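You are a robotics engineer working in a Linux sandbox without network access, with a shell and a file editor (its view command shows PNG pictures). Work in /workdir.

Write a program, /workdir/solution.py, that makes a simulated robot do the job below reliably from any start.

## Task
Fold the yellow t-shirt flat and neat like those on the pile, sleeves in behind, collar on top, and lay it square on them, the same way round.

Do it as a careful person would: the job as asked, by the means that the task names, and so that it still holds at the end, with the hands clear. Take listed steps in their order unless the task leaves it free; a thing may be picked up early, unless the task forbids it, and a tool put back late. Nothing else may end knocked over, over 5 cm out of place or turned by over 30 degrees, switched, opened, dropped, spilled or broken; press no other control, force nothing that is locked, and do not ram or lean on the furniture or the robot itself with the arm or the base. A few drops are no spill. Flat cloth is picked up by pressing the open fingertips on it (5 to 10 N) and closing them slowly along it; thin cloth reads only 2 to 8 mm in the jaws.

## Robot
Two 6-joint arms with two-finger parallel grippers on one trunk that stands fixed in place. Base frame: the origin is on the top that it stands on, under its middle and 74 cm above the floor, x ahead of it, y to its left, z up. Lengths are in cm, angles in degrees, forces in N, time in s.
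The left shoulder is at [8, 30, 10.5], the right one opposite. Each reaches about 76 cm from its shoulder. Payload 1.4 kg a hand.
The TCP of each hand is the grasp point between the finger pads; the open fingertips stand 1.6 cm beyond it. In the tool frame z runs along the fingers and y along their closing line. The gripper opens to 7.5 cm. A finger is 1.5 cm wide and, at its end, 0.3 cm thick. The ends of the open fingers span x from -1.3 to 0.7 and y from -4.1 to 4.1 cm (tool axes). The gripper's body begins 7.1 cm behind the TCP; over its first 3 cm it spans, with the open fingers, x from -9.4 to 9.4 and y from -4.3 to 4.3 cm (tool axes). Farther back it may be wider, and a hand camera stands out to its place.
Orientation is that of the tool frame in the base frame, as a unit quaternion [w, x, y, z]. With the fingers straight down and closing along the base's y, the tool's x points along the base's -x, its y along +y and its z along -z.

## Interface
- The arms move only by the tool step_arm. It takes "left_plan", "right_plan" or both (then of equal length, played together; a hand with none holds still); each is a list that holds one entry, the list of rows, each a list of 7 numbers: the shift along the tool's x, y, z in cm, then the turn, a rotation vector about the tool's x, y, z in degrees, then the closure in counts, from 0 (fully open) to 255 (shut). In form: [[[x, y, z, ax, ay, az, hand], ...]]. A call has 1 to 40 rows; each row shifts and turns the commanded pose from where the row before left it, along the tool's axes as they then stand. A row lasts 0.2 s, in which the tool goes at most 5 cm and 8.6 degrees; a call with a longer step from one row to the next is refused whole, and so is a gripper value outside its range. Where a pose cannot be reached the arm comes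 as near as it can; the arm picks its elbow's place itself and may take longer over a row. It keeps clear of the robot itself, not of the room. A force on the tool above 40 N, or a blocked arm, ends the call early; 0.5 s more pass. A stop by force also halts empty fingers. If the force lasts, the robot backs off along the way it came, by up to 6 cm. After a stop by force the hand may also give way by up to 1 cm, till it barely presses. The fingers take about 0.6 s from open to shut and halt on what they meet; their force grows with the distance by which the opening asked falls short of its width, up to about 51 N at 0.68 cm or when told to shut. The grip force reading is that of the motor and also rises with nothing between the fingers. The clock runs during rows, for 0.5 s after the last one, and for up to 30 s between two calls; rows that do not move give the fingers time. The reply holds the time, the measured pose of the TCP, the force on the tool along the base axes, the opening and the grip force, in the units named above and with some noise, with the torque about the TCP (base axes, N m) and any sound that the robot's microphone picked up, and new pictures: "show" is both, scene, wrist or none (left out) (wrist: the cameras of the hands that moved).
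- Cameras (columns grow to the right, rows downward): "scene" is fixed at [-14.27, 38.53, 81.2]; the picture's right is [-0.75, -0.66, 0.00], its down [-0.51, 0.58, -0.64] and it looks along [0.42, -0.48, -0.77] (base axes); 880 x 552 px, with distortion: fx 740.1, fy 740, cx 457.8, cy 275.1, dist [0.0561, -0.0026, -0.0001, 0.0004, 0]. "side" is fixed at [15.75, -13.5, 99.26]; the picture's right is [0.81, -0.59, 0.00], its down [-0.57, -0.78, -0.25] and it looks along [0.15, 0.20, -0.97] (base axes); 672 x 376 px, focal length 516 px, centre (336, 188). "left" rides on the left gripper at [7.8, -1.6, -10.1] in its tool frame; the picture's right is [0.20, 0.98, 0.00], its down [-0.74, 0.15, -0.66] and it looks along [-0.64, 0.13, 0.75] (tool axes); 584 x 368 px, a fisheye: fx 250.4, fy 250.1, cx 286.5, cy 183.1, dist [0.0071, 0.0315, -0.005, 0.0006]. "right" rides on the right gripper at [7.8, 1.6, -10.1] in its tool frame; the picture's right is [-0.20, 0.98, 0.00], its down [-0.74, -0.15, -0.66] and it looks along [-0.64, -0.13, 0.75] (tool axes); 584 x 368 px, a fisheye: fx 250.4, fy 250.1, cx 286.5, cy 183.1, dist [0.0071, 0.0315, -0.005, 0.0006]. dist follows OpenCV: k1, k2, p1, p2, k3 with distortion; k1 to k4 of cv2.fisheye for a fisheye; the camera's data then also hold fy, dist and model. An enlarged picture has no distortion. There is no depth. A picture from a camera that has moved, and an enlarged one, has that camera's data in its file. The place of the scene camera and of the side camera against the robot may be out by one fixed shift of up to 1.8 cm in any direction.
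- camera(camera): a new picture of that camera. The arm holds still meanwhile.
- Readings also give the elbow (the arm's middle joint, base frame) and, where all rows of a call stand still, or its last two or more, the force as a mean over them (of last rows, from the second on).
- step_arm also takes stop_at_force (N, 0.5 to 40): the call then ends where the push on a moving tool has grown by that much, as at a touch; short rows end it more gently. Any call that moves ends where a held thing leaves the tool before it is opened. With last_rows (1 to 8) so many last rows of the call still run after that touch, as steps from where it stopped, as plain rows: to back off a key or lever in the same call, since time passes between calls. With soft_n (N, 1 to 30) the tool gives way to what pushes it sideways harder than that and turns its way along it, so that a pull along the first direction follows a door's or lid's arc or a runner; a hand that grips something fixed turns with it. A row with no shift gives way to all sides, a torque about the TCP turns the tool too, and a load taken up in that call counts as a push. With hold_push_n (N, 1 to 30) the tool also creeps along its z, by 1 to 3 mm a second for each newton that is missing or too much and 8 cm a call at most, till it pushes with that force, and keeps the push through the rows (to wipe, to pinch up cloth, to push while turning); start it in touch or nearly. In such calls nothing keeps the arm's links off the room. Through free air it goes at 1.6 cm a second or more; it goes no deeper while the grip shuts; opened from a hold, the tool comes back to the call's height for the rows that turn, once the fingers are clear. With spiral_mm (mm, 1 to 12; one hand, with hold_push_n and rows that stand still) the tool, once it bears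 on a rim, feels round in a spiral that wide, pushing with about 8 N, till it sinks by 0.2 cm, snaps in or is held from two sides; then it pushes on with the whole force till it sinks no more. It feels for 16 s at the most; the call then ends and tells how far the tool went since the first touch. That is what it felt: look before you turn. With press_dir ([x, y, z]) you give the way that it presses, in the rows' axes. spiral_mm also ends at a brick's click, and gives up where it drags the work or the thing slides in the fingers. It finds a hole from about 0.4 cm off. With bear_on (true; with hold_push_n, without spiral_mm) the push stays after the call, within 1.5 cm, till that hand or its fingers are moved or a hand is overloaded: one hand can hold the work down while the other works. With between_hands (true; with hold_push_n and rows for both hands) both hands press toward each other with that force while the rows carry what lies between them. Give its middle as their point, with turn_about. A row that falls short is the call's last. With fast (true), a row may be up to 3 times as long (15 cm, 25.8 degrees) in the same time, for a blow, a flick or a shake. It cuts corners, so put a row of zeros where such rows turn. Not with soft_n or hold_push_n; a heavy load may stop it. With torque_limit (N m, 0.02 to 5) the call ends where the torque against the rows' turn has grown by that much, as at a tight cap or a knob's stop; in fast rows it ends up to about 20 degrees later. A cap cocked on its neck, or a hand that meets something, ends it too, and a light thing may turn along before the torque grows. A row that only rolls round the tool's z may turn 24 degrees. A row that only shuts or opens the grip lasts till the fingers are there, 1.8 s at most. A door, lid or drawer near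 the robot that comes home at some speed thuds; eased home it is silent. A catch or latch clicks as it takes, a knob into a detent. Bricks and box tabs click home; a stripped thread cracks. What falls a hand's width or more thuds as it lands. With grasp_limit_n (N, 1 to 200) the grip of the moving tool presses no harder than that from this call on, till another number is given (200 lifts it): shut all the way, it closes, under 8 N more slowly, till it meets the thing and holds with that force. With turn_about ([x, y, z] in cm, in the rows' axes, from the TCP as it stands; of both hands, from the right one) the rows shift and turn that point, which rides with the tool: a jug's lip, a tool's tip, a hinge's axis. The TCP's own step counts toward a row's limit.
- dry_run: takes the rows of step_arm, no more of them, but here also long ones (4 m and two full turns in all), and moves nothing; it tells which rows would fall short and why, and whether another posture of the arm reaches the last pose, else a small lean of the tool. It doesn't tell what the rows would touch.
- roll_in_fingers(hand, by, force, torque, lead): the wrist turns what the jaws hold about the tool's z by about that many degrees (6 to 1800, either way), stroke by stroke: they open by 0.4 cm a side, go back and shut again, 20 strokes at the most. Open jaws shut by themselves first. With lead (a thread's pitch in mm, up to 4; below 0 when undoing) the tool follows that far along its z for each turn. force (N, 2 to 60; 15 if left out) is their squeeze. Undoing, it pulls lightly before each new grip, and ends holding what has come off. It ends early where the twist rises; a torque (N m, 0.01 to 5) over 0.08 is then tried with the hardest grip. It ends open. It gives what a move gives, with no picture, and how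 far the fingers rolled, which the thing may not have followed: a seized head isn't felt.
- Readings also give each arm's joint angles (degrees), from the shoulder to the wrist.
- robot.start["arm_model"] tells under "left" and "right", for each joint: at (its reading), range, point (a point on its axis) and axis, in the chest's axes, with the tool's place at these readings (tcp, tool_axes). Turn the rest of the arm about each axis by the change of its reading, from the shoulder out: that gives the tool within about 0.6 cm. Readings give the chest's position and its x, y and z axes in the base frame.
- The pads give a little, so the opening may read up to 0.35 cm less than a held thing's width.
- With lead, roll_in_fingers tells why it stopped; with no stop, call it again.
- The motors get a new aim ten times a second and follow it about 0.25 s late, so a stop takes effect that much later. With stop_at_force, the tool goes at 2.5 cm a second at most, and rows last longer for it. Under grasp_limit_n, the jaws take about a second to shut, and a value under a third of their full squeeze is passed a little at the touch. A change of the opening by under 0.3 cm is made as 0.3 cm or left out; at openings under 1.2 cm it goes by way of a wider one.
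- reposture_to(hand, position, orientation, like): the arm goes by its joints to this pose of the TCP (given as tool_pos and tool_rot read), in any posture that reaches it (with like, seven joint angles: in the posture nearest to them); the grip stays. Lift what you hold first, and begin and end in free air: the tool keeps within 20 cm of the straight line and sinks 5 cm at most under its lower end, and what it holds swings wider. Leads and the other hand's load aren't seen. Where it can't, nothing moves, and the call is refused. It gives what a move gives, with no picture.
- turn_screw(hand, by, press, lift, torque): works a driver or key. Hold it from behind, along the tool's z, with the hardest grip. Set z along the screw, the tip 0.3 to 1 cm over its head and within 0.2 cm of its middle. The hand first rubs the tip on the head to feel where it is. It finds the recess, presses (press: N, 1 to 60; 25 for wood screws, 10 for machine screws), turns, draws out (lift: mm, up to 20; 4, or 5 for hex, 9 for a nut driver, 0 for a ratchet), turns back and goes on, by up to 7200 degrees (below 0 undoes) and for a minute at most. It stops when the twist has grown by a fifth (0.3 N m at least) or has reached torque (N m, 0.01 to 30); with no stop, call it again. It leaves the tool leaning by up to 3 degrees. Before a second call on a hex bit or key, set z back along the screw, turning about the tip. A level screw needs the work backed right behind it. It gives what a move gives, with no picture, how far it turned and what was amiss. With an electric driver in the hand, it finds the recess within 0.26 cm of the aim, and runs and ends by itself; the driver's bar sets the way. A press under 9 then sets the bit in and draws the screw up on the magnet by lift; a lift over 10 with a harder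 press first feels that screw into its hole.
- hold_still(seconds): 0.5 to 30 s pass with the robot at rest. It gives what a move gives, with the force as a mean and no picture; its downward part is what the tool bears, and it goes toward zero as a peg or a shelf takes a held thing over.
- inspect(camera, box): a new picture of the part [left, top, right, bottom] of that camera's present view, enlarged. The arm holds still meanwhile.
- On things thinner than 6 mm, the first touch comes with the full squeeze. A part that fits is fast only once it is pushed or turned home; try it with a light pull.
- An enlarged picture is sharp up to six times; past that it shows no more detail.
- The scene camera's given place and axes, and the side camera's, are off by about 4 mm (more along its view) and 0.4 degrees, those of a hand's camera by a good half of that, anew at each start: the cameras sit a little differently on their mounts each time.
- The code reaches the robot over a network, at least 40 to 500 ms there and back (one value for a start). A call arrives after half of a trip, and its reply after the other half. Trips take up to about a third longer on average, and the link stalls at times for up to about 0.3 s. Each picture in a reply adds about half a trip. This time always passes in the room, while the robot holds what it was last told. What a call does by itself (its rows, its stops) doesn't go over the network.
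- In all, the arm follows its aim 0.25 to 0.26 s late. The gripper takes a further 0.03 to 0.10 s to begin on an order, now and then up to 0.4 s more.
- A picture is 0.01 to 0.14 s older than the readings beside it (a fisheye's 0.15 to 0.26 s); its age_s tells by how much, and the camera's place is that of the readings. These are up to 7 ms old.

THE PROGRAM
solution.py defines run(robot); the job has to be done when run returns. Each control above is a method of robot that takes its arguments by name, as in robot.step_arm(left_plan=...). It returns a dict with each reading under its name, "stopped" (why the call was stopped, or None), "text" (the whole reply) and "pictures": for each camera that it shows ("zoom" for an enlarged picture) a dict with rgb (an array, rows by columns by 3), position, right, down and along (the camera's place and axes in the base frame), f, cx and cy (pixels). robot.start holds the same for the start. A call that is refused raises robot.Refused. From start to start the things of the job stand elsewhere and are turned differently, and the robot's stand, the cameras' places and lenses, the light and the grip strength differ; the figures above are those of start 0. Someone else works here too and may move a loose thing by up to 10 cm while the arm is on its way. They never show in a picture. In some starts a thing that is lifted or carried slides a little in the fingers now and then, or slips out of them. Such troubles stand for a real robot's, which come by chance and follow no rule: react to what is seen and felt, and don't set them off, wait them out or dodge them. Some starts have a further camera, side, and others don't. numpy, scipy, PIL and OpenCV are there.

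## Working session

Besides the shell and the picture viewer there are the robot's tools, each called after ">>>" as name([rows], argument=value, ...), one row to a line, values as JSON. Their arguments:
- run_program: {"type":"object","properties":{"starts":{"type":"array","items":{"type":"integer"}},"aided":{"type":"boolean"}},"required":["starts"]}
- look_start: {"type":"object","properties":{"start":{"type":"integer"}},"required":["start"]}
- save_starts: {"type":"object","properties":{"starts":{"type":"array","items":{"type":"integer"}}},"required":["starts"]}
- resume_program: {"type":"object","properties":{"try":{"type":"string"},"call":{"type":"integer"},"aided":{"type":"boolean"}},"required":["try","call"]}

Start 0 reads:
time: 0.0
left_tool_pos: [39.7, 29.45, 11.4]
left_tool_rot: [-0.007, -0.004, 1.0, -0.005]
left_wrist_force: [-0.2, 0.1, -0.8]
left_torque: [-0.05, 0.0, -0.02]
left_width: 7.5
left_grasp_force: 0.1
left_joint angles: [0.5, 25.2, 0.0, 76.4, 79.2, 89.4, 0.9]
left_elbow: [19.21, 29.89, 34.39]
right_tool_pos: [39.72, -29.52, 12.13]
right_tool_rot: [-0.011, 0.003, 1.0, 0.004]
right_wrist_force: [0.1, 0.5, 0.8]
right_torque: [0.03, 0.0, -0.01]
right_width: 7.5
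right_grasp_force: 0.1
right_joint angles: [0.5, 25.8, 0.0, 73.8, 81.6, 89.5, 0.9]
right_elbow: [19.53, -29.9, 34.31]
chest position: [0.01, -0.01, 10.48]
chest axes: [[1.0, 0.0, 0.0], [0.0, 1.0, 0.0], [0.0, 0.0, 1.0]]
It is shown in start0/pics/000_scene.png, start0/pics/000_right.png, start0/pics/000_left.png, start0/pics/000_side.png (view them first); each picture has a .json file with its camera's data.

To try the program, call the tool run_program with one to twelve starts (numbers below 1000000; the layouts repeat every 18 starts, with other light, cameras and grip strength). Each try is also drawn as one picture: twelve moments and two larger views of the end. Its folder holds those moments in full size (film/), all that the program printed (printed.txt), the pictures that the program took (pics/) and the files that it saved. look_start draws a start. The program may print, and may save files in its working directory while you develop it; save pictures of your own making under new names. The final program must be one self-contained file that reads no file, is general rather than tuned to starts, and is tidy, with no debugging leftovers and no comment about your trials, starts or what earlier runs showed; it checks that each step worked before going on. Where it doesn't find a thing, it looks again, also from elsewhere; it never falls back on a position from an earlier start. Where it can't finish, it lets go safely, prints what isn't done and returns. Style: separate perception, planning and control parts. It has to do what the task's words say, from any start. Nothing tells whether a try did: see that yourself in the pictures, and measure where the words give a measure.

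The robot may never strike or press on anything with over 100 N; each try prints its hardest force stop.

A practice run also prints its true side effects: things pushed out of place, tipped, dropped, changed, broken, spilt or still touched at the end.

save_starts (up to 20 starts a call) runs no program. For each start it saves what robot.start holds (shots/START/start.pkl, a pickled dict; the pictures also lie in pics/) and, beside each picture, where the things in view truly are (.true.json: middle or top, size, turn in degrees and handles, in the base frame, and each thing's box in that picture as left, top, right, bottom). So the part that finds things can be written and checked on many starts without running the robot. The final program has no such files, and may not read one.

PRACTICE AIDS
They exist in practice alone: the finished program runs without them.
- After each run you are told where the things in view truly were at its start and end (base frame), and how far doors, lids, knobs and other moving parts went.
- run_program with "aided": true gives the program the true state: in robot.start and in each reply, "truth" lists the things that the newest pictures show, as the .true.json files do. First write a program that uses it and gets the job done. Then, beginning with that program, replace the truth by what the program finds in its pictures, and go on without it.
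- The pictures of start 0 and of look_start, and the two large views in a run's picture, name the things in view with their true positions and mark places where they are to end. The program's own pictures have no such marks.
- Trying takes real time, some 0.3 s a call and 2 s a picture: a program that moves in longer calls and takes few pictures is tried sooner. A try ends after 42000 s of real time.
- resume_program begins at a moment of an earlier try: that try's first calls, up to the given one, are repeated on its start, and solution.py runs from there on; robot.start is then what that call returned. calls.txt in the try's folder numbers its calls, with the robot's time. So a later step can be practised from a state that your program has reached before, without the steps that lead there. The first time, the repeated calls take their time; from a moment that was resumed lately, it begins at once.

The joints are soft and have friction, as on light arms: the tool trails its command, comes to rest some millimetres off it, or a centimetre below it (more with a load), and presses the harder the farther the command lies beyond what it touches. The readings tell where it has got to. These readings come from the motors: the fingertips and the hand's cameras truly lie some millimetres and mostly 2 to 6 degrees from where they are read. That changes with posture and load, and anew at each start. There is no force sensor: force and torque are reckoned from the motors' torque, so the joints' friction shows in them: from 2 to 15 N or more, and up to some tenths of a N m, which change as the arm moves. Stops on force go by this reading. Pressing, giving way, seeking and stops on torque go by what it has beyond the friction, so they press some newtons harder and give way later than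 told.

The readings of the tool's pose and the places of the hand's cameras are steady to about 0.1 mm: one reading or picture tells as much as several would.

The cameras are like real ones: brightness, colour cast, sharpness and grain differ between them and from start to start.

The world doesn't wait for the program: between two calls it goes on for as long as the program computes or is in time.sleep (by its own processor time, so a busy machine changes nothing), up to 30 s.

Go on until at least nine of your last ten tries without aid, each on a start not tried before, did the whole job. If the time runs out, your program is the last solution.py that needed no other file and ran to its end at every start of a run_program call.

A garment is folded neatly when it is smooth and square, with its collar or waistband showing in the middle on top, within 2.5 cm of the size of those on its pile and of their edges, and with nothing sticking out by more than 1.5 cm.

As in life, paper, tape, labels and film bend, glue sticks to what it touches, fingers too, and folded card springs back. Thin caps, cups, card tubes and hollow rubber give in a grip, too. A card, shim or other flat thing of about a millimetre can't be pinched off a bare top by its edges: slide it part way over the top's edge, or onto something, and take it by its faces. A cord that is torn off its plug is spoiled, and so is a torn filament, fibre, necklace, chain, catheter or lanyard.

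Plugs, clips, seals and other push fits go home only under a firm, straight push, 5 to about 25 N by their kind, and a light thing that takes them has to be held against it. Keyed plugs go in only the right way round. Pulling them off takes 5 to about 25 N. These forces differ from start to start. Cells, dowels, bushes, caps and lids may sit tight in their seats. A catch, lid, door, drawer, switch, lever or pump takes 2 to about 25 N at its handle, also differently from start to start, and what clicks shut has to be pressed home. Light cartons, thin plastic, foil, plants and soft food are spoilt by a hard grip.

```bash
cd /workdir && ls -laR . | head -50 && cat start0/pics/*.json && nproc && free -g && python3 -c "import cv2, scipy, numpy; print(cv2.__version__, scipy.__version__, numpy.__version__)"
```

```text
.:
total 16
drwxr-xr-x  4 agent agent 4096 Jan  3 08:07 .
drwxr-xr-x 22 root  root  4096 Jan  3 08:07 ..
drwxr-xr-x  2 agent agent 4096 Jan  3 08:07 pics
drwxr-xr-x  3 agent agent 4096 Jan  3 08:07 start0

./pics:
total 8
drwxr-xr-x 2 agent agent 4096 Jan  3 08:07 .
drwxr-xr-x 4 agent agent 4096 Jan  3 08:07 ..

./start0:
total 12
drwxr-xr-x 3 agent agent 4096 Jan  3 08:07 .
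drwxr-xr-x 4 agent agent 4096 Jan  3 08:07 ..
drwxr-xr-x 2 agent agent 4096 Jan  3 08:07 pics

./start0/pics:
total 1528
drwxr-xr-x 2 agent agent   4096 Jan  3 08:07 .
drwxr-xr-x 3 agent agent   4096 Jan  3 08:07 ..
-rw-r--r-- 1 agent agent    271 Jan  1  1970 000_left.json
-rw-r--r-- 1 agent agent 323713 Jan  1  1970 000_left.png
-rw-r--r-- 1 agent agent    269 Jan  1  1970 000_right.json
-rw-r--r-- 1 agent agent 276845 Jan  1  1970 000_right.png
-rw-r--r-- 1 agent agent    275 Jan  1  1970 000_scene.json
-rw-r--r-- 1 agent agent 619563 Jan  1  1970 000_scene.png
-rw-r--r-- 1 agent agent    195 Jan  1  1970 000_side.json
-rw-r--r-- 1 agent agent 307330 Jan  1  1970 000_side.png
{"position": [32.06, 27.91, 21.53], "right": [-0.2075, 0.9782, -0.0083], "down": [0.7482, 0.1641, 0.6428], "along": [0.6302, 0.1272, -0.7659], "f": 250.4, "cx": 286.5, "cy": 183.1, "fy": 250.1, "dist": [0.0071, 0.0315, -0.005, 0.0006], "model": "fisheye", "age_s": 0.179}{"position": [32.1, -27.97, 22.37], "right": [0.2123, 0.9772, 0.0022], "down": [0.7528, -0.165, 0.6372], "along": [0.6231, -0.1337, -0.7707], "f": 250.4, "cx": 286.5, "cy": 183.1, "fy": 250.1, "dist": [0.0071, 0.0315, -0.005, 0.0006], "model": "fisheye", "age_s": 0.22}{"position": [-14.27, 38.53, 81.2], "right": [-0.7501, -0.6614, 0.0], "down": [-0.5087, 0.5769, -0.6391], "along": [0.4227, -0.4794, -0.7691], "f": 740.1, "cx": 457.8, "cy": 275.1, "fy": 740.0, "dist": [0.0561, -0.0026, -0.0001, 0.0004, 0], "model": "radial", "age_s": 0.098}{"position": [15.75, -13.5, 99.26], "right": [0.8054, -0.5928, 0.0], "down": [-0.5739, -0.7798, -0.2501], "along": [0.1483, 0.2015, -0.9682], "f": 516.5, "cx": 336.0, "cy": 188.0, "age_s": 0.094}2
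               total        used        free      shared  buff/cache   available
Mem:               3           0           3           0           0           3
Swap:              0           0           0
4.12.0 1.16.1 2.3.5
```

View /workdir/start0/pics/000_scene.png

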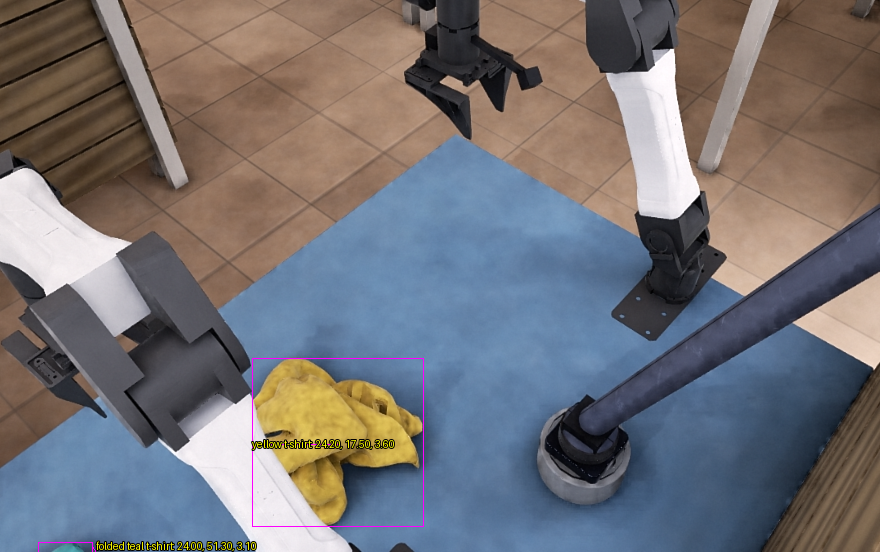

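View /workdir/start0/pics/000_side.png

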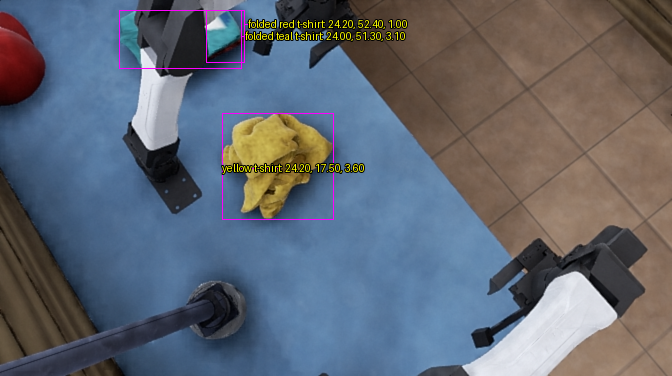

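View /workdir/start0/pics/000_left.png

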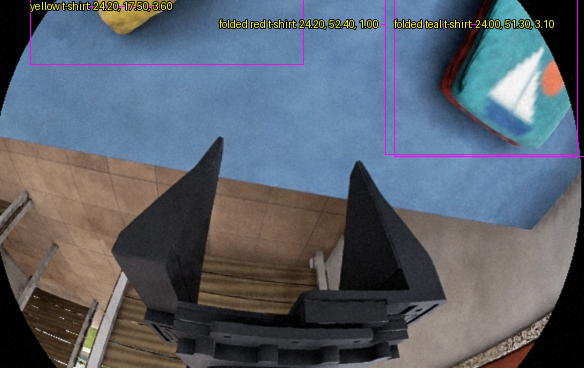

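View /workdir/start0/pics/000_right.png

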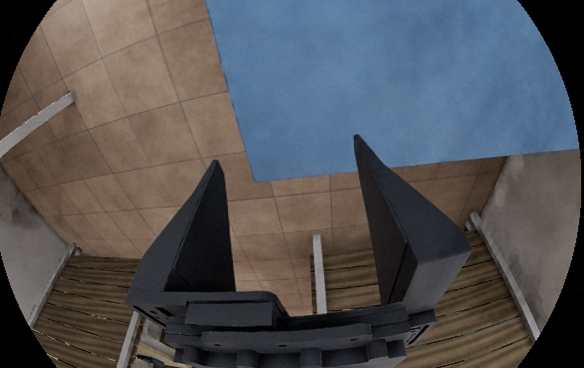

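>>> save_starts(starts=[0,1,2,3,4,5,6,7,8,9,10,11,12,13,14,15,16,17])

```text
shots/0: start.pkl, pics/000_scene.true.json, pics/000_right.true.json, pics/000_left.true.json, pics/000_side.true.json
shots/1: start.pkl, pics/000_scene.true.json, pics/000_right.true.json, pics/000_left.true.json, pics/000_side.true.json
shots/2: start.pkl, pics/000_scene.true.json, pics/000_right.true.json, pics/000_left.true.json, pics/000_side.true.json
shots/3: start.pkl, pics/000_scene.true.json, pics/000_right.true.json, pics/000_left.true.json, pics/000_side.true.json
shots/4: start.pkl, pics/000_scene.true.json, pics/000_right.true.json, pics/000_left.true.json, pics/000_side.true.json
shots/5: start.pkl, pics/000_scene.true.json, pics/000_right.true.json, pics/000_left.true.json, pics/000_side.true.json
shots/6: start.pkl, pics/000_scene.true.json, pics/000_right.true.json, pics/000_left.true.json, pics/000_side.true.json
shots/7: start.pkl, pics/000_scene.true.json, pics/000_right.true.json, pics/000_left.true.json, pics/000_side.true.json
shots/8: start.pkl, pics/000_scene.true.json, pics/000_right.true.json, pics/000_left.true.json, pics/000_side.true.json
shots/9: start.pkl, pics/000_scene.true.json, pics/000_right.true.json, pics/000_left.true.json, pics/000_side.true.json
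shots/10: start.pkl, pics/000_scene.true.json, pics/000_right.true.json, pics/000_left.true.json, pics/000_side.true.json
shots/11: start.pkl, pics/000_scene.true.json, pics/000_right.true.json, pics/000_left.true.json, pics/000_side.true.json
shots/12: start.pkl, pics/000_scene.true.json, pics/000_right.true.json, pics/000_left.true.json, pics/000_side.true.json
shots/13: start.pkl, pics/000_scene.true.json, pics/000_right.true.json, pics/000_left.true.json, pics/000_side.true.json
shots/14: start.pkl, pics/000_scene.true.json, pics/000_right.true.json, pics/000_left.true.json, pics/000_side.true.json
shots/15: start.pkl, pics/000_scene.true.json, pics/000_right.true.json, pics/000_left.true.json, pics/000_side.true.json
shots/16: start.pkl, pics/000_scene.true.json, pics/000_right.true.json, pics/000_left.true.json, pics/000_side.true.json
shots/17: start.pkl, pics/000_scene.true.json, pics/000_right.true.json, pics/000_left.true.json, pics/000_side.true.json
```

```bash
cd /workdir && ls shots/0 shots/0/pics && cat shots/0/pics/*.true.json && python3 -c "
import pickle
s=pickle.load(open('shots/0/start.pkl','rb'))
for k,v in s.items():
    if k=='pictures':
        for n,p in v.items(): print(n,{a:(b if a!='rgb' else b.shape) for a,b in p.items()})
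    else: print(k,v)
"; pip list 2>/dev/null; which gcc g++ cc clang
```

```text
shots/0:
pics
start.pkl

shots/0/pics:
000_left.json
000_left.png
000_left.true.json
000_right.json
000_right.png
000_right.true.json
000_scene.json
000_scene.png
000_scene.true.json
000_side.json
000_side.png
000_side.true.json
{"time_s": 0.0, "things": [{"name": "yellow t-shirt", "centre": [24.2, 17.5, 3.6], "corners": [[16.6, 24.2, 0.3], [17.3, 8.7, 0.2], [35.6, 13.2, 0.2], [27.5, 25.4, 1.1]], "top_z": 10.9, "own_corners": [[24.3, 18.5, 2.4], [23.5, 18.8, 0.1], [24.7, 12.7, 0.1], [17.4, 25.2, 0.1]], "lies_open": 0.18, "neck": [17.5, 15.3, 0.5], "box": [30, -115, 303, 64]}, {"name": "folded teal t-shirt", "centre": [24.0, 51.3, 3.1], "size": [18.9, 22.9, 2.1], "yaw": 87.0, "tilt": 0, "foot_top_z": [2.1, 4.2], "box": [394, -104, 585, 156]}, {"name": "folded red t-shirt", "centre": [24.2, 52.4, 1.0], "size": [18.9, 22.9, 2.1], "yaw": 85.0, "tilt": 0, "foot_top_z": [-0.2, 2.2], "box": [385, -105, 577, 154]}]}{"time_s": 0.0, "things": [{"name": "yellow t-shirt", "centre": [24.2, 17.5, 3.6], "corners": [[16.6, 24.2, 0.3], [17.3, 8.7, 0.2], [35.6, 13.2, 0.2], [27.5, 25.4, 1.1]], "top_z": 10.9, "own_corners": [[24.3, 18.5, 2.4], [23.5, 18.8, 0.1], [24.7, 12.7, 0.1], [17.4, 25.2, 0.1]], "lies_open": 0.18, "neck": [17.5, 15.3, 0.5]}, {"name": "folded teal t-shirt", "centre": [24.0, 51.3, 3.1], "size": [18.9, 22.9, 2.1], "yaw": 87.0, "tilt": 0, "foot_top_z": [2.1, 4.2]}, {"name": "folded red t-shirt", "centre": [24.2, 52.4, 1.0], "size": [18.9, 22.9, 2.1], "yaw": 85.0, "tilt": 0, "foot_top_z": [-0.2, 2.2]}]}{"time_s": 0.0, "things": [{"name": "yellow t-shirt", "centre": [24.2, 17.5, 3.6], "corners": [[16.6, 24.2, 0.3], [17.3, 8.7, 0.2], [35.6, 13.2, 0.2], [27.5, 25.4, 1.1]], "top_z": 10.9, "own_corners":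 [[24.3, 18.5, 2.4], [23.5, 18.8, 0.1], [24.7, 12.7, 0.1], [17.4, 25.2, 0.1]], "lies_open": 0.18, "neck": [17.5, 15.3, 0.5], "box": [252, 358, 423, 526]}, {"name": "folded teal t-shirt", "centre": [24.0, 51.3, 3.1], "size": [18.9, 22.9, 2.1], "yaw": 87.0, "tilt": 0, "foot_top_z": [2.1, 4.2], "box": [38, 542, 92, 562]}, {"name": "folded red t-shirt", "centre": [24.2, 52.4, 1.0], "size": [18.9, 22.9, 2.1], "yaw": 85.0, "tilt": 0, "foot_top_z": [-0.2, 2.2]}]}{"time_s": 0.0, "things": [{"name": "yellow t-shirt", "centre": [24.2, 17.5, 3.6], "corners": [[16.6, 24.2, 0.3], [17.3, 8.7, 0.2], [35.6, 13.2, 0.2], [27.5, 25.4, 1.1]], "top_z": 10.9, "own_corners": [[24.3, 18.5, 2.4], [23.5, 18.8, 0.1], [24.7, 12.7, 0.1], [17.4, 25.2, 0.1]], "lies_open": 0.18, "neck": [17.5, 15.3, 0.5], "box": [222, 113, 333, 219]}, {"name": "folded teal t-shirt", "centre": [24.0, 51.3, 3.1], "size": [18.9, 22.9, 2.1], "yaw": 87.0, "tilt": 0, "foot_top_z": [2.1, 4.2], "box": [119, 10, 241, 68]}, {"name": "folded red t-shirt", "centre": [24.2, 52.4, 1.0], "size": [18.9, 22.9, 2.1], "yaw": 85.0, "tilt": 0, "foot_top_z": [-0.2, 2.2], "box": [206, 10, 244, 62]}]}stopped None
text time: 0.0
left_tool_pos: [39.7, 29.45, 11.4]
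left_tool_rot: [-0.007, -0.004, 1.0, -0.005]
left_wrist_force: [-0.2, 0.1, -0.8]
left_torque: [-0.05, 0.0, -0.02]
left_width: 7.5
left_grasp_force: 0.1
left_joint angles: [0.5, 25.2, 0.0, 76.4, 79.2, 89.4, 0.9]
left_elbow: [19.21, 29.89, 34.39]
right_tool_pos: [39.72, -29.52, 12.13]
right_tool_rot: [-0.011, 0.003, 1.0, 0.004]
right_wrist_force: [0.1, 0.5, 0.8]
right_torque: [0.03, 0.0, -0.01]
right_width: 7.5
right_grasp_force: 0.1
right_joint angles: [0.5, 25.8, 0.0, 73.8, 81.6, 89.5, 0.9]
right_elbow: [19.53, -29.9, 34.31]
chest position: [0.01, -0.01, 10.48]
chest axes: [[1.0, 0.0, 0.0], [0.0, 1.0, 0.0], [0.0, 0.0, 1.0]]
time 0.0
left_tool_pos [39.7, 29.45, 11.4]
left_tool_rot [-0.007, -0.004, 1.0, -0.005]
left_wrist_force [-0.2, 0.1, -0.8]
left_torque [-0.05, 0.0, -0.02]
left_width 7.5
left_grasp_force 0.1
left_joint angles [0.5, 25.2, 0.0, 76.4, 79.2, 89.4, 0.9]
left_elbow [19.21, 29.89, 34.39]
right_tool_pos [39.72, -29.52, 12.13]
right_tool_rot [-0.011, 0.003, 1.0, 0.004]
right_wrist_force [0.1, 0.5, 0.8]
right_torque [0.03, 0.0, -0.01]
right_width 7.5
right_grasp_force 0.1
right_joint angles [0.5, 25.8, 0.0, 73.8, 81.6, 89.5, 0.9]
right_elbow [19.53, -29.9, 34.31]
chest position [0.01, -0.01, 10.48]
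chest axes [[1.0, 0.0, 0.0], [0.0, 1.0, 0.0], [0.0, 0.0, 1.0]]
scene {'position': array([-14.27,  38.53,  81.2 ]), 'right': array([-0.7501, -0.6614,  0.    ]), 'down': array([-0.5087,  0.5769, -0.6391]), 'along': array([ 0.4227, -0.4794, -0.7691]), 'f': 740.1, 'cx': 457.8, 'cy': 275.1, 'fy': 740.0, 'dist': array([ 0.0561, -0.0026, -0.0001,  0.0004,  0.    ]), 'model': 'radial', 'age_s': 0.098, 'rgb': (552, 880, 3)}
right {'position': array([ 32.1 , -27.97,  22.37]), 'right': array([0.2123, 0.9772, 0.0022]), 'down': array([ 0.7528, -0.165 ,  0.6372]), 'along': array([ 0.6231, -0.1337, -0.7707]), 'f': 250.4, 'cx': 286.5, 'cy': 183.1, 'fy': 250.1, 'dist': array([ 0.0071,  0.0315, -0.005 ,  0.0006]), 'model': 'fisheye', 'age_s': 0.22, 'rgb': (368, 584, 3)}
left {'position': array([32.06, 27.91, 21.53]), 'right': array([-0.2075,  0.9782, -0.0083]), 'down': array([0.7482, 0.1641, 0.6428]), 'along': array([ 0.6302,  0.1272, -0.7659]), 'f': 250.4, 'cx': 286.5, 'cy': 183.1, 'fy': 250.1, 'dist': array([ 0.0071,  0.0315, -0.005 ,  0.0006]), 'model': 'fisheye', 'age_s': 0.179, 'rgb': (368, 584, 3)}
side {'position': array([ 15.75, -13.5 ,  99.26]), 'right': array([ 0.8054, -0.5928,  0.    ]), 'down': array([-0.5739, -0.7798, -0.2501]), 'along': array([ 0.1483,  0.2015, -0.9682]), 'f': 516.5, 'cx': 336.0, 'cy': 188.0, 'age_s': 0.094, 'rgb': (376, 672, 3)}
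arm_model {'left': {'at': [0.51, 25.22, 0.0, 76.37, 79.22, 89.39, 0.92], 'range': [[-148.0, 173.0], [-88.0, 118.0], [0.0, 0.0], [2.0, 175.0], [-88.0, 88.0], [2.0, 178.0], [-118.0, 118.0]], 'point': [[6.0, 30.0, -4.09], [8.0, 29.98, 0.0], [8.0, 29.98, 0.0], [19.25, 29.88, 23.89], [44.45, 29.65, 24.85], [48.3, 29.62, 17.39], [44.3, 29.62, 13.92]], 'axis': [[0.0, 0.0, -1.0], [0.0089, 1.0, 0.0], [0.0, 0.0, 0.0], [0.0089, 1.0, 0.0], [0.0089, 1.0, 0.0], [0.9999, -0.0089, -0.0141], [0.0141, 0.0106, 0.9998]], 'slides': [False, False, False, False, False, False, False], 'tcp': [39.71, 29.45, 0.88], 'tool_axes': [[-0.9999, -0.0071, 0.0142], [-0.0072, 0.9999, -0.0105], [-0.0141, -0.0106, -0.9998]]}, 'right': {'at': [0.48, 25.84, 0.0, 73.81, 81.63, 89.5, 0.88], 'range': [[-148.0, 173.0], [-88.0, 118.0], [0.0, 0.0], [2.0, 175.0], [-88.0, 88.0], [2.0, 178.0], [-118.0, 118.0]], 'point': [[6.0, -30.0, -4.09], [8.0, -29.98, 0.0], [8.0, -29.98, 0.0], [19.51, -29.88, 23.76], [44.66, -29.67, 25.57], [48.45, -29.65, 18.09], [44.42, -29.65, 14.65]], 'axis': [[0.0, 0.0, 1.0], [-0.0084, 1.0, 0.0], [0.0, 0.0, 0.0], [-0.0084, 1.0, 0.0], [-0.0084, 1.0, 0.0], [-0.9997, -0.0084, 0.0224], [-0.0224, 0.0086, -0.9997]], 'slides': [False, False, False, False, False, False, False], 'tcp': [39.73, -29.51, 1.65], 'tool_axes': [[-0.9997, 0.007, 0.0225], [0.0071, 0.9999, 0.0084], [-0.0224, 0.0086, -0.9997]]}}which: no gcc in (/usr/local/sbin:/usr/local/bin:/usr/sbin:/usr/bin:/sbin:/bin)
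which: no g++ in (/usr/local/sbin:/usr/local/bin:/usr/sbin:/usr/bin:/sbin:/bin)
which: no cc in (/usr/local/sbin:/usr/local/bin:/usr/sbin:/usr/bin:/sbin:/bin)
which: no clang in (/usr/local/sbin:/usr/local/bin:/usr/sbin:/usr/bin:/sbin:/bin)
```

```bash
cd /workdir && mkdir -p tmp && cat > mont.py <<'E'
import cv2, numpy as np, sys
def mont(ims, cols, w, labels=None):
    out=[]
    h=None
    for i,im in enumerate(ims):
        if h is None: h=int(im.shape[0]*w/im.shape[1])
        s=min(w/im.shape[1],h/im.shape[0])
        r=cv2.resize(im,(int(im.shape[1]*s),int(im.shape[0]*s)),interpolation=cv2.INTER_AREA)
        c=np.zeros((h,w,3),np.uint8); c[:r.shape[0],:r.shape[1]]=r if r.ndim==3 else r[...,None]
        if labels: cv2.putText(c,str(labels[i]),(4,16),0,0.5,(0,0,0),3); cv2.putText(c,str(labels[i]),(4,16),0,0.5,(255,255,255),1)
        out.append(c)
    while len(out)%cols: out.append(np.zeros_like(out[0]))
    return np.vstack([np.hstack(out[i:i+cols]) for i in range(0,len(out),cols)])
if __name__=='__main__':
    o,cols,w=sys.argv[1],int(sys.argv[2]),int(sys.argv[3])
    fs=sys.argv[4:]
    cv2.imwrite(o,mont([cv2.imread(f) for f in fs],cols,w,['/'.join(f.split('/')[-3:]) for f in fs]))
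E
python3 mont.py tmp/a.jpg 4 480 $(for i in $(seq 0 17); do echo shots/$i/pics/000_scene.png; done)
python3 mont.py tmp/b.jpg 4 480 $(for i in $(seq 0 17); do ls shots/$i/pics/000_side.png; done)
python3 -c "
import pickle,json,glob
for i in range(18):
    s=pickle.load(open(f'shots/{i}/start.pkl','rb'))
    print(i,[(n,p['position'],p['f']) for n,p in s['pictures'].items() if n in('scene','side')], s['left_tool_pos'],s['right_tool_pos'])
    d={}
    for f in glob.glob(f'shots/{i}/pics/*.true.json'):
        j=json.load(open(f))
        for t in (j if isinstance(j,list) else j.get('things',j)):
            d[t['name']]={k:v for k,v in t.items() if k not in('box','name')}
    for k,v in d.items(): print('    ',k,v)
"
```

```text
0 [('scene', array([-14.27,  38.53,  81.2 ]), 740.1), ('side', array([ 15.75, -13.5 ,  99.26]), 516.5)] [39.7, 29.45, 11.4] [39.72, -29.52, 12.13]
     yellow t-shirt {'centre': [24.2, 17.5, 3.6], 'corners': [[16.6, 24.2, 0.3], [17.3, 8.7, 0.2], [35.6, 13.2, 0.2], [27.5, 25.4, 1.1]], 'top_z': 10.9, 'own_corners': [[24.3, 18.5, 2.4], [23.5, 18.8, 0.1], [24.7, 12.7, 0.1], [17.4, 25.2, 0.1]], 'lies_open': 0.18, 'neck': [17.5, 15.3, 0.5]}
     folded teal t-shirt {'centre': [24.0, 51.3, 3.1], 'size': [18.9, 22.9, 2.1], 'yaw': 87.0, 'tilt': 0, 'foot_top_z': [2.1, 4.2]}
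     folded red t-shirt {'centre': [24.2, 52.4, 1.0], 'size': [18.9, 22.9, 2.1], 'yaw': 85.0, 'tilt': 0, 'foot_top_z': [-0.2, 2.2]}
1 [('scene', array([  2.13, -65.97,  64.57]), 740.1), ('side', array([  4.37,   1.11, 100.47]), 516.5)] [39.72, 29.43, 11.44] [39.82, -29.49, 12.15]
     yellow t-shirt {'centre': [21.8, 1.8, 3.6], 'corners': [[11.0, -1.4, 0.2], [28.6, -8.4, 0.2], [29.1, 6.3, 1.1], [19.6, 11.7, 0.3]], 'top_z': 10.9, 'own_corners': [[22.5, 2.5, 2.4], [22.0, 3.2, 0.1], [19.4, -2.4, 0.1], [20.8, 11.9, 0.1]], 'lies_open': 0.18, 'neck': [15.1, 3.9, 0.5]}
     folded teal t-shirt {'centre': [29.3, 37.1, 3.1], 'size': [18.9, 22.9, 2.1], 'yaw': 97.0, 'tilt': 0, 'foot_top_z': [2.1, 4.2]}
     folded red t-shirt {'centre': [29.1, 37.5, 1.0], 'size': [18.9, 22.9, 2.1], 'yaw': 94.0, 'tilt': 0, 'foot_top_z': [-0.2, 2.2]}
2 [('scene', array([ 13.22, -53.45,  81.96]), 693.1), ('side', array([ 31.51,   4.29, 100.86]), 434.7)] [39.75, 29.41, 11.42] [39.79, -29.45, 12.16]
     yellow t-shirt {'centre': [18.4, 9.7, 3.6], 'corners': [[11.3, 16.7, 0.5], [10.0, 2.2, 0.2], [28.9, 3.4, 0.2], [23.0, 16.9, 1.1]], 'top_z': 10.9, 'own_corners': [[18.7, 10.7, 2.4], [17.9, 11.1, 0.1], [18.0, 4.9, 0.1], [13.1, 18.4, 0.1]], 'lies_open': 0.18, 'neck': [11.4, 8.7, 0.5]}
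     folded teal t-shirt {'centre': [22.6, 55.8, 3.1], 'size': [18.9, 22.9, 2.1], 'yaw': 79.0, 'tilt': 0, 'foot_top_z': [2.1, 4.2]}
     folded red t-shirt {'centre': [22.9, 57.0, 1.0], 'size': [18.9, 22.9, 2.1], 'yaw': 76.0, 'tilt': 0, 'foot_top_z': [-0.2, 2.2]}
3 [('scene', array([66.46, 11.46, 84.85]), 740.1), ('side', array([ 6.87, 15.88, 99.86]), 516.5)] [39.73, 29.45, 11.43] [39.81, -29.53, 12.22]
     yellow t-shirt {'centre': [21.1, 12.8, 3.6], 'corners': [[10.0, 11.4, 0.2], [26.2, 1.7, 0.2], [29.0, 16.1, 1.1], [20.4, 22.9, 0.3]], 'top_z': 10.9, 'own_corners': [[21.9, 13.4, 2.4], [21.5, 14.2, 0.1], [18.1, 9.0, 0.1], [21.6, 23.0, 0.1]], 'lies_open': 0.18, 'neck': [14.7, 15.9, 0.5]}
     folded teal t-shirt {'centre': [25.7, 53.1, 3.1], 'size': [18.9, 22.9, 2.1], 'yaw': 115.0, 'tilt': 0, 'foot_top_z': [2.1, 4.2]}
     folded red t-shirt {'centre': [25.5, 54.1, 1.0], 'size': [18.9, 22.9, 2.1], 'yaw': 113.0, 'tilt': 0, 'foot_top_z': [-0.2, 2.2]}
4 [('scene', array([ 28.38, -49.56,  83.59]), 644.5), ('side', array([ 16.84,   7.87, 100.91]), 508.7)] [39.76, 29.36, 11.37] [39.75, -29.47, 12.14]
     yellow t-shirt {'centre': [22.9, 13.6, 3.6], 'corners': [[13.9, 6.9, 0.2], [32.8, 6.4, 0.2], [28.1, 20.3, 1.1], [17.3, 22.1, 0.3]], 'top_z': 10.9, 'own_corners': [[23.3, 14.5, 2.4], [22.6, 15.0, 0.1], [22.1, 8.8, 0.1], [18.4, 22.8, 0.1]], 'lies_open': 0.18, 'neck': [15.8, 13.2, 0.5]}
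     folded teal t-shirt {'centre': [29.6, 41.6, 3.1], 'size': [18.9, 22.9, 2.1], 'yaw': 61.0, 'tilt': 0, 'foot_top_z': [2.1, 4.2]}
     folded red t-shirt {'centre': [30.3, 41.8, 1.0], 'size': [18.9, 22.9, 2.1], 'yaw': 59.0, 'tilt': 0, 'foot_top_z': [-0.2, 2.2]}
5 [('scene', array([-23.01,  58.95,  60.02]), 740.1), ('side', array([  9.38,  -1.27, 102.  ]), 362.4)] [39.79, 29.42, 11.65] [39.82, -29.47, 12.18]
     yellow t-shirt {'centre': [18.6, 6.3, 3.6], 'corners': [[7.8, 3.1, 0.2], [25.4, -3.9, 0.2], [25.9, 10.7, 1.1], [16.4, 16.2, 0.3]], 'top_z': 10.9, 'own_corners': [[19.3, 7.0, 2.4], [18.8, 7.7, 0.1], [16.2, 2.1, 0.1], [17.6, 16.4, 0.1]], 'lies_open': 0.18, 'neck': [11.9, 8.4, 0.5]}
     folded teal t-shirt {'centre': [18.0, 56.5, 3.1], 'size': [18.9, 22.9, 2.1], 'yaw': 82.0, 'tilt': 0, 'foot_top_z': [2.1, 4.2]}
     folded red t-shirt {'centre': [18.3, 57.9, 1.0], 'size': [18.9, 22.9, 2.1], 'yaw': 79.0, 'tilt': 0, 'foot_top_z': [-0.2, 2.2]}
6 [('scene', array([ 92.91, -66.64,  79.49]), 740.1), ('side', array([ 4.00e-02, -4.85e+00,  9.81e+01]), 516.5)] [39.73, 29.4, 11.41] [39.76, -29.52, 12.17]
     yellow t-shirt {'centre': [27.6, 12.0, 3.6], 'corners': [[17.2, 7.8, 0.2], [35.3, 2.5, 0.2], [34.4, 17.1, 1.1], [24.4, 21.6, 0.3]], 'top_z': 10.9, 'own_corners': [[28.2, 12.8, 2.4], [27.6, 13.4, 0.1], [25.6, 7.6, 0.1], [25.6, 22.0, 0.1]], 'lies_open': 0.18, 'neck': [20.6, 13.4, 0.5]}
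     folded teal t-shirt {'centre': [22.9, 51.5, 3.1], 'size': [18.9, 22.9, 2.1], 'yaw': 111.0, 'tilt': 0, 'foot_top_z': [2.1, 4.2]}
     folded red t-shirt {'centre': [22.7, 52.2, 1.0], 'size': [18.9, 22.9, 2.1], 'yaw': 109.0, 'tilt': 0, 'foot_top_z': [-0.2, 2.2]}
7 [('scene', array([  8.74, -52.66,  81.76]), 740.1), ('side', array([ 3.47, 13.86, 99.46]), 516.5)] [39.77, 29.46, 11.35] [39.85, -29.47, 12.13]
     yellow t-shirt {'centre': [19.2, 14.5, 3.6], 'corners': [[9.5, 9.0, 0.2], [28.2, 6.2, 0.2], [25.3, 20.6, 1.1], [13.7, 22.9, 0.5]], 'top_z': 10.9, 'own_corners': [[19.7, 15.4, 2.4], [19.1, 16.0, 0.1], [17.9, 9.9, 0.1], [15.8, 24.2, 0.1]], 'lies_open': 0.18, 'neck': [12.2, 15.0, 0.5]}
     folded teal t-shirt {'centre': [14.0, 50.5, 3.1], 'size': [18.9, 22.9, 2.1], 'yaw': 65.0, 'tilt': 0, 'foot_top_z': [2.1, 4.2]}
     folded red t-shirt {'centre': [14.6, 50.7, 1.0], 'size': [18.9, 22.9, 2.1], 'yaw': 63.0, 'tilt': 0, 'foot_top_z': [-0.2, 2.2]}
8 [('scene', array([-13.88, -56.3 ,  69.33]), 740.1), ('side', array([  9.68,   4.09, 101.32]), 359.8)] [39.69, 29.38, 10.53] [39.78, -29.5, 12.16]
     yellow t-shirt {'centre': [21.7, 1.7, 3.6], 'corners': [[10.6, 1.0, 0.2], [26.2, -9.7, 0.2], [29.8, 4.6, 1.1], [21.7, 11.9, 0.3]], 'top_z': 10.9, 'own_corners': [[22.6, 2.3, 2.4], [22.3, 3.1, 0.1], [18.5, -1.9, 0.1], [22.9, 11.9, 0.1]], 'lies_open': 0.18, 'neck': [15.6, 5.2, 0.5]}
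     folded teal t-shirt {'centre': [29.6, 50.5, 3.1], 'size': [18.9, 22.9, 2.1], 'yaw': 111.0, 'tilt': 0, 'foot_top_z': [2.1, 4.2]}
     folded red t-shirt {'centre': [29.4, 51.2, 1.0], 'size': [18.9, 22.9, 2.1], 'yaw': 108.0, 'tilt': 0, 'foot_top_z': [-0.2, 2.2]}
9 [('scene', array([23.13, 47.02, 87.44]), 601.2), ('side', array([ 28.29,  11.44, 136.5 ]), 516.5)] [39.73, 29.41, 11.41] [39.72, -29.42, 12.14]
     yellow t-shirt {'centre': [20.6, -13.6, 3.6], 'corners': [[31.8, -12.9, 0.2], [16.2, -2.2, 0.2], [12.4, -16.4, 1.1], [20.6, -23.8, 0.3]], 'top_z': 10.9, 'own_corners': [[19.7, -14.2, 2.4], [20.0, -15.0, 0.1], [23.8, -10.1, 0.1], [19.3, -23.8, 0.1]], 'lies_open': 0.18, 'neck': [26.7, -17.2, 0.5]}
     sun cap {'centre': [43.0, -64.0, 4.7], 'size': [15.3, 21.1, 9.4], 'yaw': -20.0, 'tilt': 0, 'foot_top_z': [0.0, 9.5]}
     folded teal t-shirt {'centre': [7.5, -55.1, 3.1], 'size': [18.9, 22.9, 2.1], 'yaw': -85.0, 'tilt': 0, 'foot_top_z': [2.1, 4.2]}
     folded red t-shirt {'centre': [7.7, -55.7, 1.0], 'size': [18.9, 22.9, 2.1], 'yaw': -88.0, 'tilt': 0, 'foot_top_z': [-0.2, 2.2]}
10 [('scene', array([-18.45, -53.32,  73.15]), 740.1), ('side', array([ 12.8 ,   8.06, 102.71]), 516.5)] [39.76, 29.47, 11.39] [39.85, -29.43, 12.14]
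     yellow t-shirt {'centre': [18.2, 6.5, 3.6], 'corners': [[7.5, 3.2, 0.2], [25.1, -3.7, 0.2], [25.5, 11.0, 1.1], [15.9, 16.3, 0.3]], 'top_z': 10.9, 'own_corners': [[18.9, 7.2, 2.4], [18.4, 7.9, 0.1], [15.9, 2.2, 0.1], [17.1, 16.6, 0.1]], 'lies_open': 0.18, 'neck': [11.4, 8.5, 0.5]}
     folded teal t-shirt {'centre': [24.9, 44.8, 3.1], 'size': [18.9, 22.9, 2.1], 'yaw': 93.0, 'tilt': 0, 'foot_top_z': [2.1, 4.2]}
     folded red t-shirt {'centre': [24.8, 45.5, 1.0], 'size': [18.9, 22.9, 2.1], 'yaw': 90.0, 'tilt': 0, 'foot_top_z': [-0.2, 2.2]}
11 [('scene', array([ 3.38, 63.26, 72.11]), 740.1), ('side', array([  2.49,  -0.29, 102.32]), 501.6)] [39.7, 29.38, 11.35] [39.78, -29.53, 12.14]
     yellow t-shirt {'centre': [20.9, -3.6, 3.6], 'corners': [[9.9, -6.1, 0.2], [27.0, -14.2, 0.2], [28.4, 0.5, 1.1], [19.2, 6.4, 0.3]], 'top_z': 10.9, 'own_corners': [[21.6, -2.9, 2.4], [21.2, -2.2, 0.1], [18.2, -7.7, 0.1], [20.4, 6.6, 0.1]], 'lies_open': 0.18, 'neck': [14.2, -1.1, 0.5]}
     folded teal t-shirt {'centre': [26.5, 34.2, 3.1], 'size': [18.9, 22.9, 2.1], 'yaw': 91.0, 'tilt': 0, 'foot_top_z': [2.1, 4.2]}
     folded red t-shirt {'centre': [26.5, 35.1, 1.0], 'size': [18.9, 22.9, 2.1], 'yaw': 88.0, 'tilt': 0, 'foot_top_z': [-0.2, 2.2]}
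12 [('scene', array([ 13.76, -83.17, 101.77]), 740.1), ('side', array([10.71, 17.89, 99.71]), 516.5)] [39.77, 29.45, 11.41] [39.71, -29.48, 12.18]
     yellow t-shirt {'centre': [22.8, 16.3, 3.6], 'corners': [[13.5, 9.9, 0.2], [32.4, 8.8, 0.2], [28.3, 22.9, 1.1], [17.5, 25.0, 0.3]], 'top_z': 10.9, 'own_corners': [[23.2, 17.3, 2.4], [22.5, 17.8, 0.1], [21.8, 11.6, 0.1], [18.5, 25.6, 0.1]], 'lies_open': 0.18, 'neck': [15.7, 16.2, 0.5]}
     folded teal t-shirt {'centre': [17.7, 57.3, 3.1], 'size': [18.9, 22.9, 2.1], 'yaw': 99.0, 'tilt': 0, 'foot_top_z': [2.1, 4.2]}
     folded red t-shirt {'centre': [17.4, 57.5, 1.0], 'size': [18.9, 22.9, 2.1], 'yaw': 96.0, 'tilt': 0, 'foot_top_z': [-0.2, 2.2]}
13 [('scene', array([ 11.56, -51.49,  82.42]), 740.1), ('side', array([ 15.7 ,  13.33, 135.7 ]), 516.5)] [39.71, 29.47, 11.12] [39.83, -29.41, 12.15]
     yellow t-shirt {'centre': [25.9, 9.7, 3.6], 'corners': [[18.4, 16.5, 0.3], [18.8, 1.0, 0.2], [37.2, 5.2, 0.2], [29.3, 17.6, 1.1]], 'top_z': 10.9, 'own_corners': [[26.0, 10.7, 2.4], [25.2, 11.0, 0.1], [26.3, 4.9, 0.1], [19.2, 17.5, 0.1]], 'lies_open': 0.18, 'neck': [19.1, 7.6, 0.5]}
     folded teal t-shirt {'centre': [30.0, 35.5, 3.1], 'size': [18.9, 22.9, 2.1], 'yaw': 110.0, 'tilt': 0, 'foot_top_z': [2.1, 4.2]}
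     folded red t-shirt {'centre': [29.7, 36.1, 1.0], 'size': [18.9, 22.9, 2.1], 'yaw': 107.0, 'tilt': 0, 'foot_top_z': [-0.2, 2.2]}
14 [('scene', array([76.38,  7.24, 77.02]), 740.1), ('side', array([ 16.63, -11.51,  99.82]), 516.5)] [39.8, 29.45, 11.51] [39.71, -29.43, 12.23]
     yellow t-shirt {'centre': [27.5, 13.2, 3.6], 'corners': [[18.1, 7.1, 0.2], [37.0, 5.4, 0.2], [33.2, 19.6, 1.1], [22.5, 22.0, 0.3]], 'top_z': 10.9, 'own_corners': [[28.0, 14.1, 2.4], [27.3, 14.7, 0.1], [26.5, 8.5, 0.1], [23.6, 22.6, 0.1]], 'lies_open': 0.18, 'neck': [20.5, 13.3, 0.5]}
     folded teal t-shirt {'centre': [21.2, 49.9, 3.1], 'size': [18.9, 22.9, 2.1], 'yaw': 103.0, 'tilt': 0, 'foot_top_z': [2.1, 4.2]}
     folded red t-shirt {'centre': [21.0, 50.1, 1.0], 'size': [18.9, 22.9, 2.1], 'yaw': 101.0, 'tilt': 0, 'foot_top_z': [-0.2, 2.2]}
15 [('scene', array([67.86,  9.3 , 83.94]), 740.1), ('side', array([  4.73,   9.7 , 100.74]), 471.1)] [39.66, 29.36, 11.45] [39.79, -29.44, 12.19]
     yellow t-shirt {'centre': [19.7, 7.1, 3.6], 'corners': [[9.8, 1.8, 0.2], [28.4, -1.5, 0.2], [25.9, 13.0, 1.2], [15.5, 16.3, 0.3]], 'top_z': 10.9, 'own_corners': [[20.3, 8.0, 2.4], [19.6, 8.6, 0.1], [18.2, 2.5, 0.1], [16.6, 16.8, 0.1]], 'lies_open': 0.18, 'neck': [12.7, 7.8, 0.5]}
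     folded teal t-shirt {'centre': [24.2, 48.2, 3.1], 'size': [18.9, 22.9, 2.1], 'yaw': 99.0, 'tilt': 0, 'foot_top_z': [2.1, 4.2]}
     folded red t-shirt {'centre': [24.0, 48.4, 1.0], 'size': [18.9, 22.9, 2.1], 'yaw': 97.0, 'tilt': 0, 'foot_top_z': [-0.2, 2.2]}
16 [('scene', array([ -5.1 , -53.89,  75.88]), 740.1), ('side', array([-8.6 ,  5.91, 96.49]), 516.5)] [39.75, 29.37, 11.6] [39.75, -29.51, 12.16]
     yellow t-shirt {'centre': [25.1, 10.5, 3.6], 'corners': [[19.2, 18.8, 0.3], [16.4, 3.5, 0.2], [35.2, 3.8, 0.2], [30.1, 17.5, 1.1]], 'top_z': 10.9, 'own_corners': [[25.4, 11.5, 2.4], [24.7, 12.0, 0.1], [24.5, 5.7, 0.1], [20.2, 19.5, 0.1]], 'lies_open': 0.18, 'neck': [18.0, 9.9, 0.5]}
     folded teal t-shirt {'centre': [28.2, 37.3, 3.1], 'size': [18.9, 22.9, 2.1], 'yaw': 85.0, 'tilt': 0, 'foot_top_z': [2.1, 4.2]}
     folded red t-shirt {'centre': [28.4, 38.6, 1.0], 'size': [18.9, 22.9, 2.1], 'yaw': 82.0, 'tilt': 0, 'foot_top_z': [-0.2, 2.2]}
17 [('scene', array([  5.77, -65.16,  68.38]), 740.1), ('side', array([ 15.49,  -9.58, 101.8 ]), 494.2)] [39.75, 29.43, 10.89] [39.78, -29.47, 12.14]
     yellow t-shirt {'centre': [16.6, 7.1, 3.6], 'corners': [[5.8, 4.3, 0.2], [23.1, -3.2, 0.2], [24.0, 11.5, 1.1], [14.6, 17.1, 0.3]], 'top_z': 10.9, 'own_corners': [[17.3, 7.8, 2.4], [16.8, 8.6, 0.1], [14.1, 3.0, 0.1], [15.8, 17.3, 0.1]], 'lies_open': 0.18, 'neck': [9.9, 9.4, 0.5]}
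     folded teal t-shirt {'centre': [24.7, 54.4, 3.1], 'size': [18.9, 22.9, 2.1], 'yaw': 112.0, 'tilt': 0, 'foot_top_z': [2.1, 4.2]}
     folded red t-shirt {'centre': [24.5, 55.1, 1.0], 'size': [18.9, 22.9, 2.1], 'yaw': 109.0, 'tilt': 0, 'foot_top_z': [-0.2, 2.2]}
```

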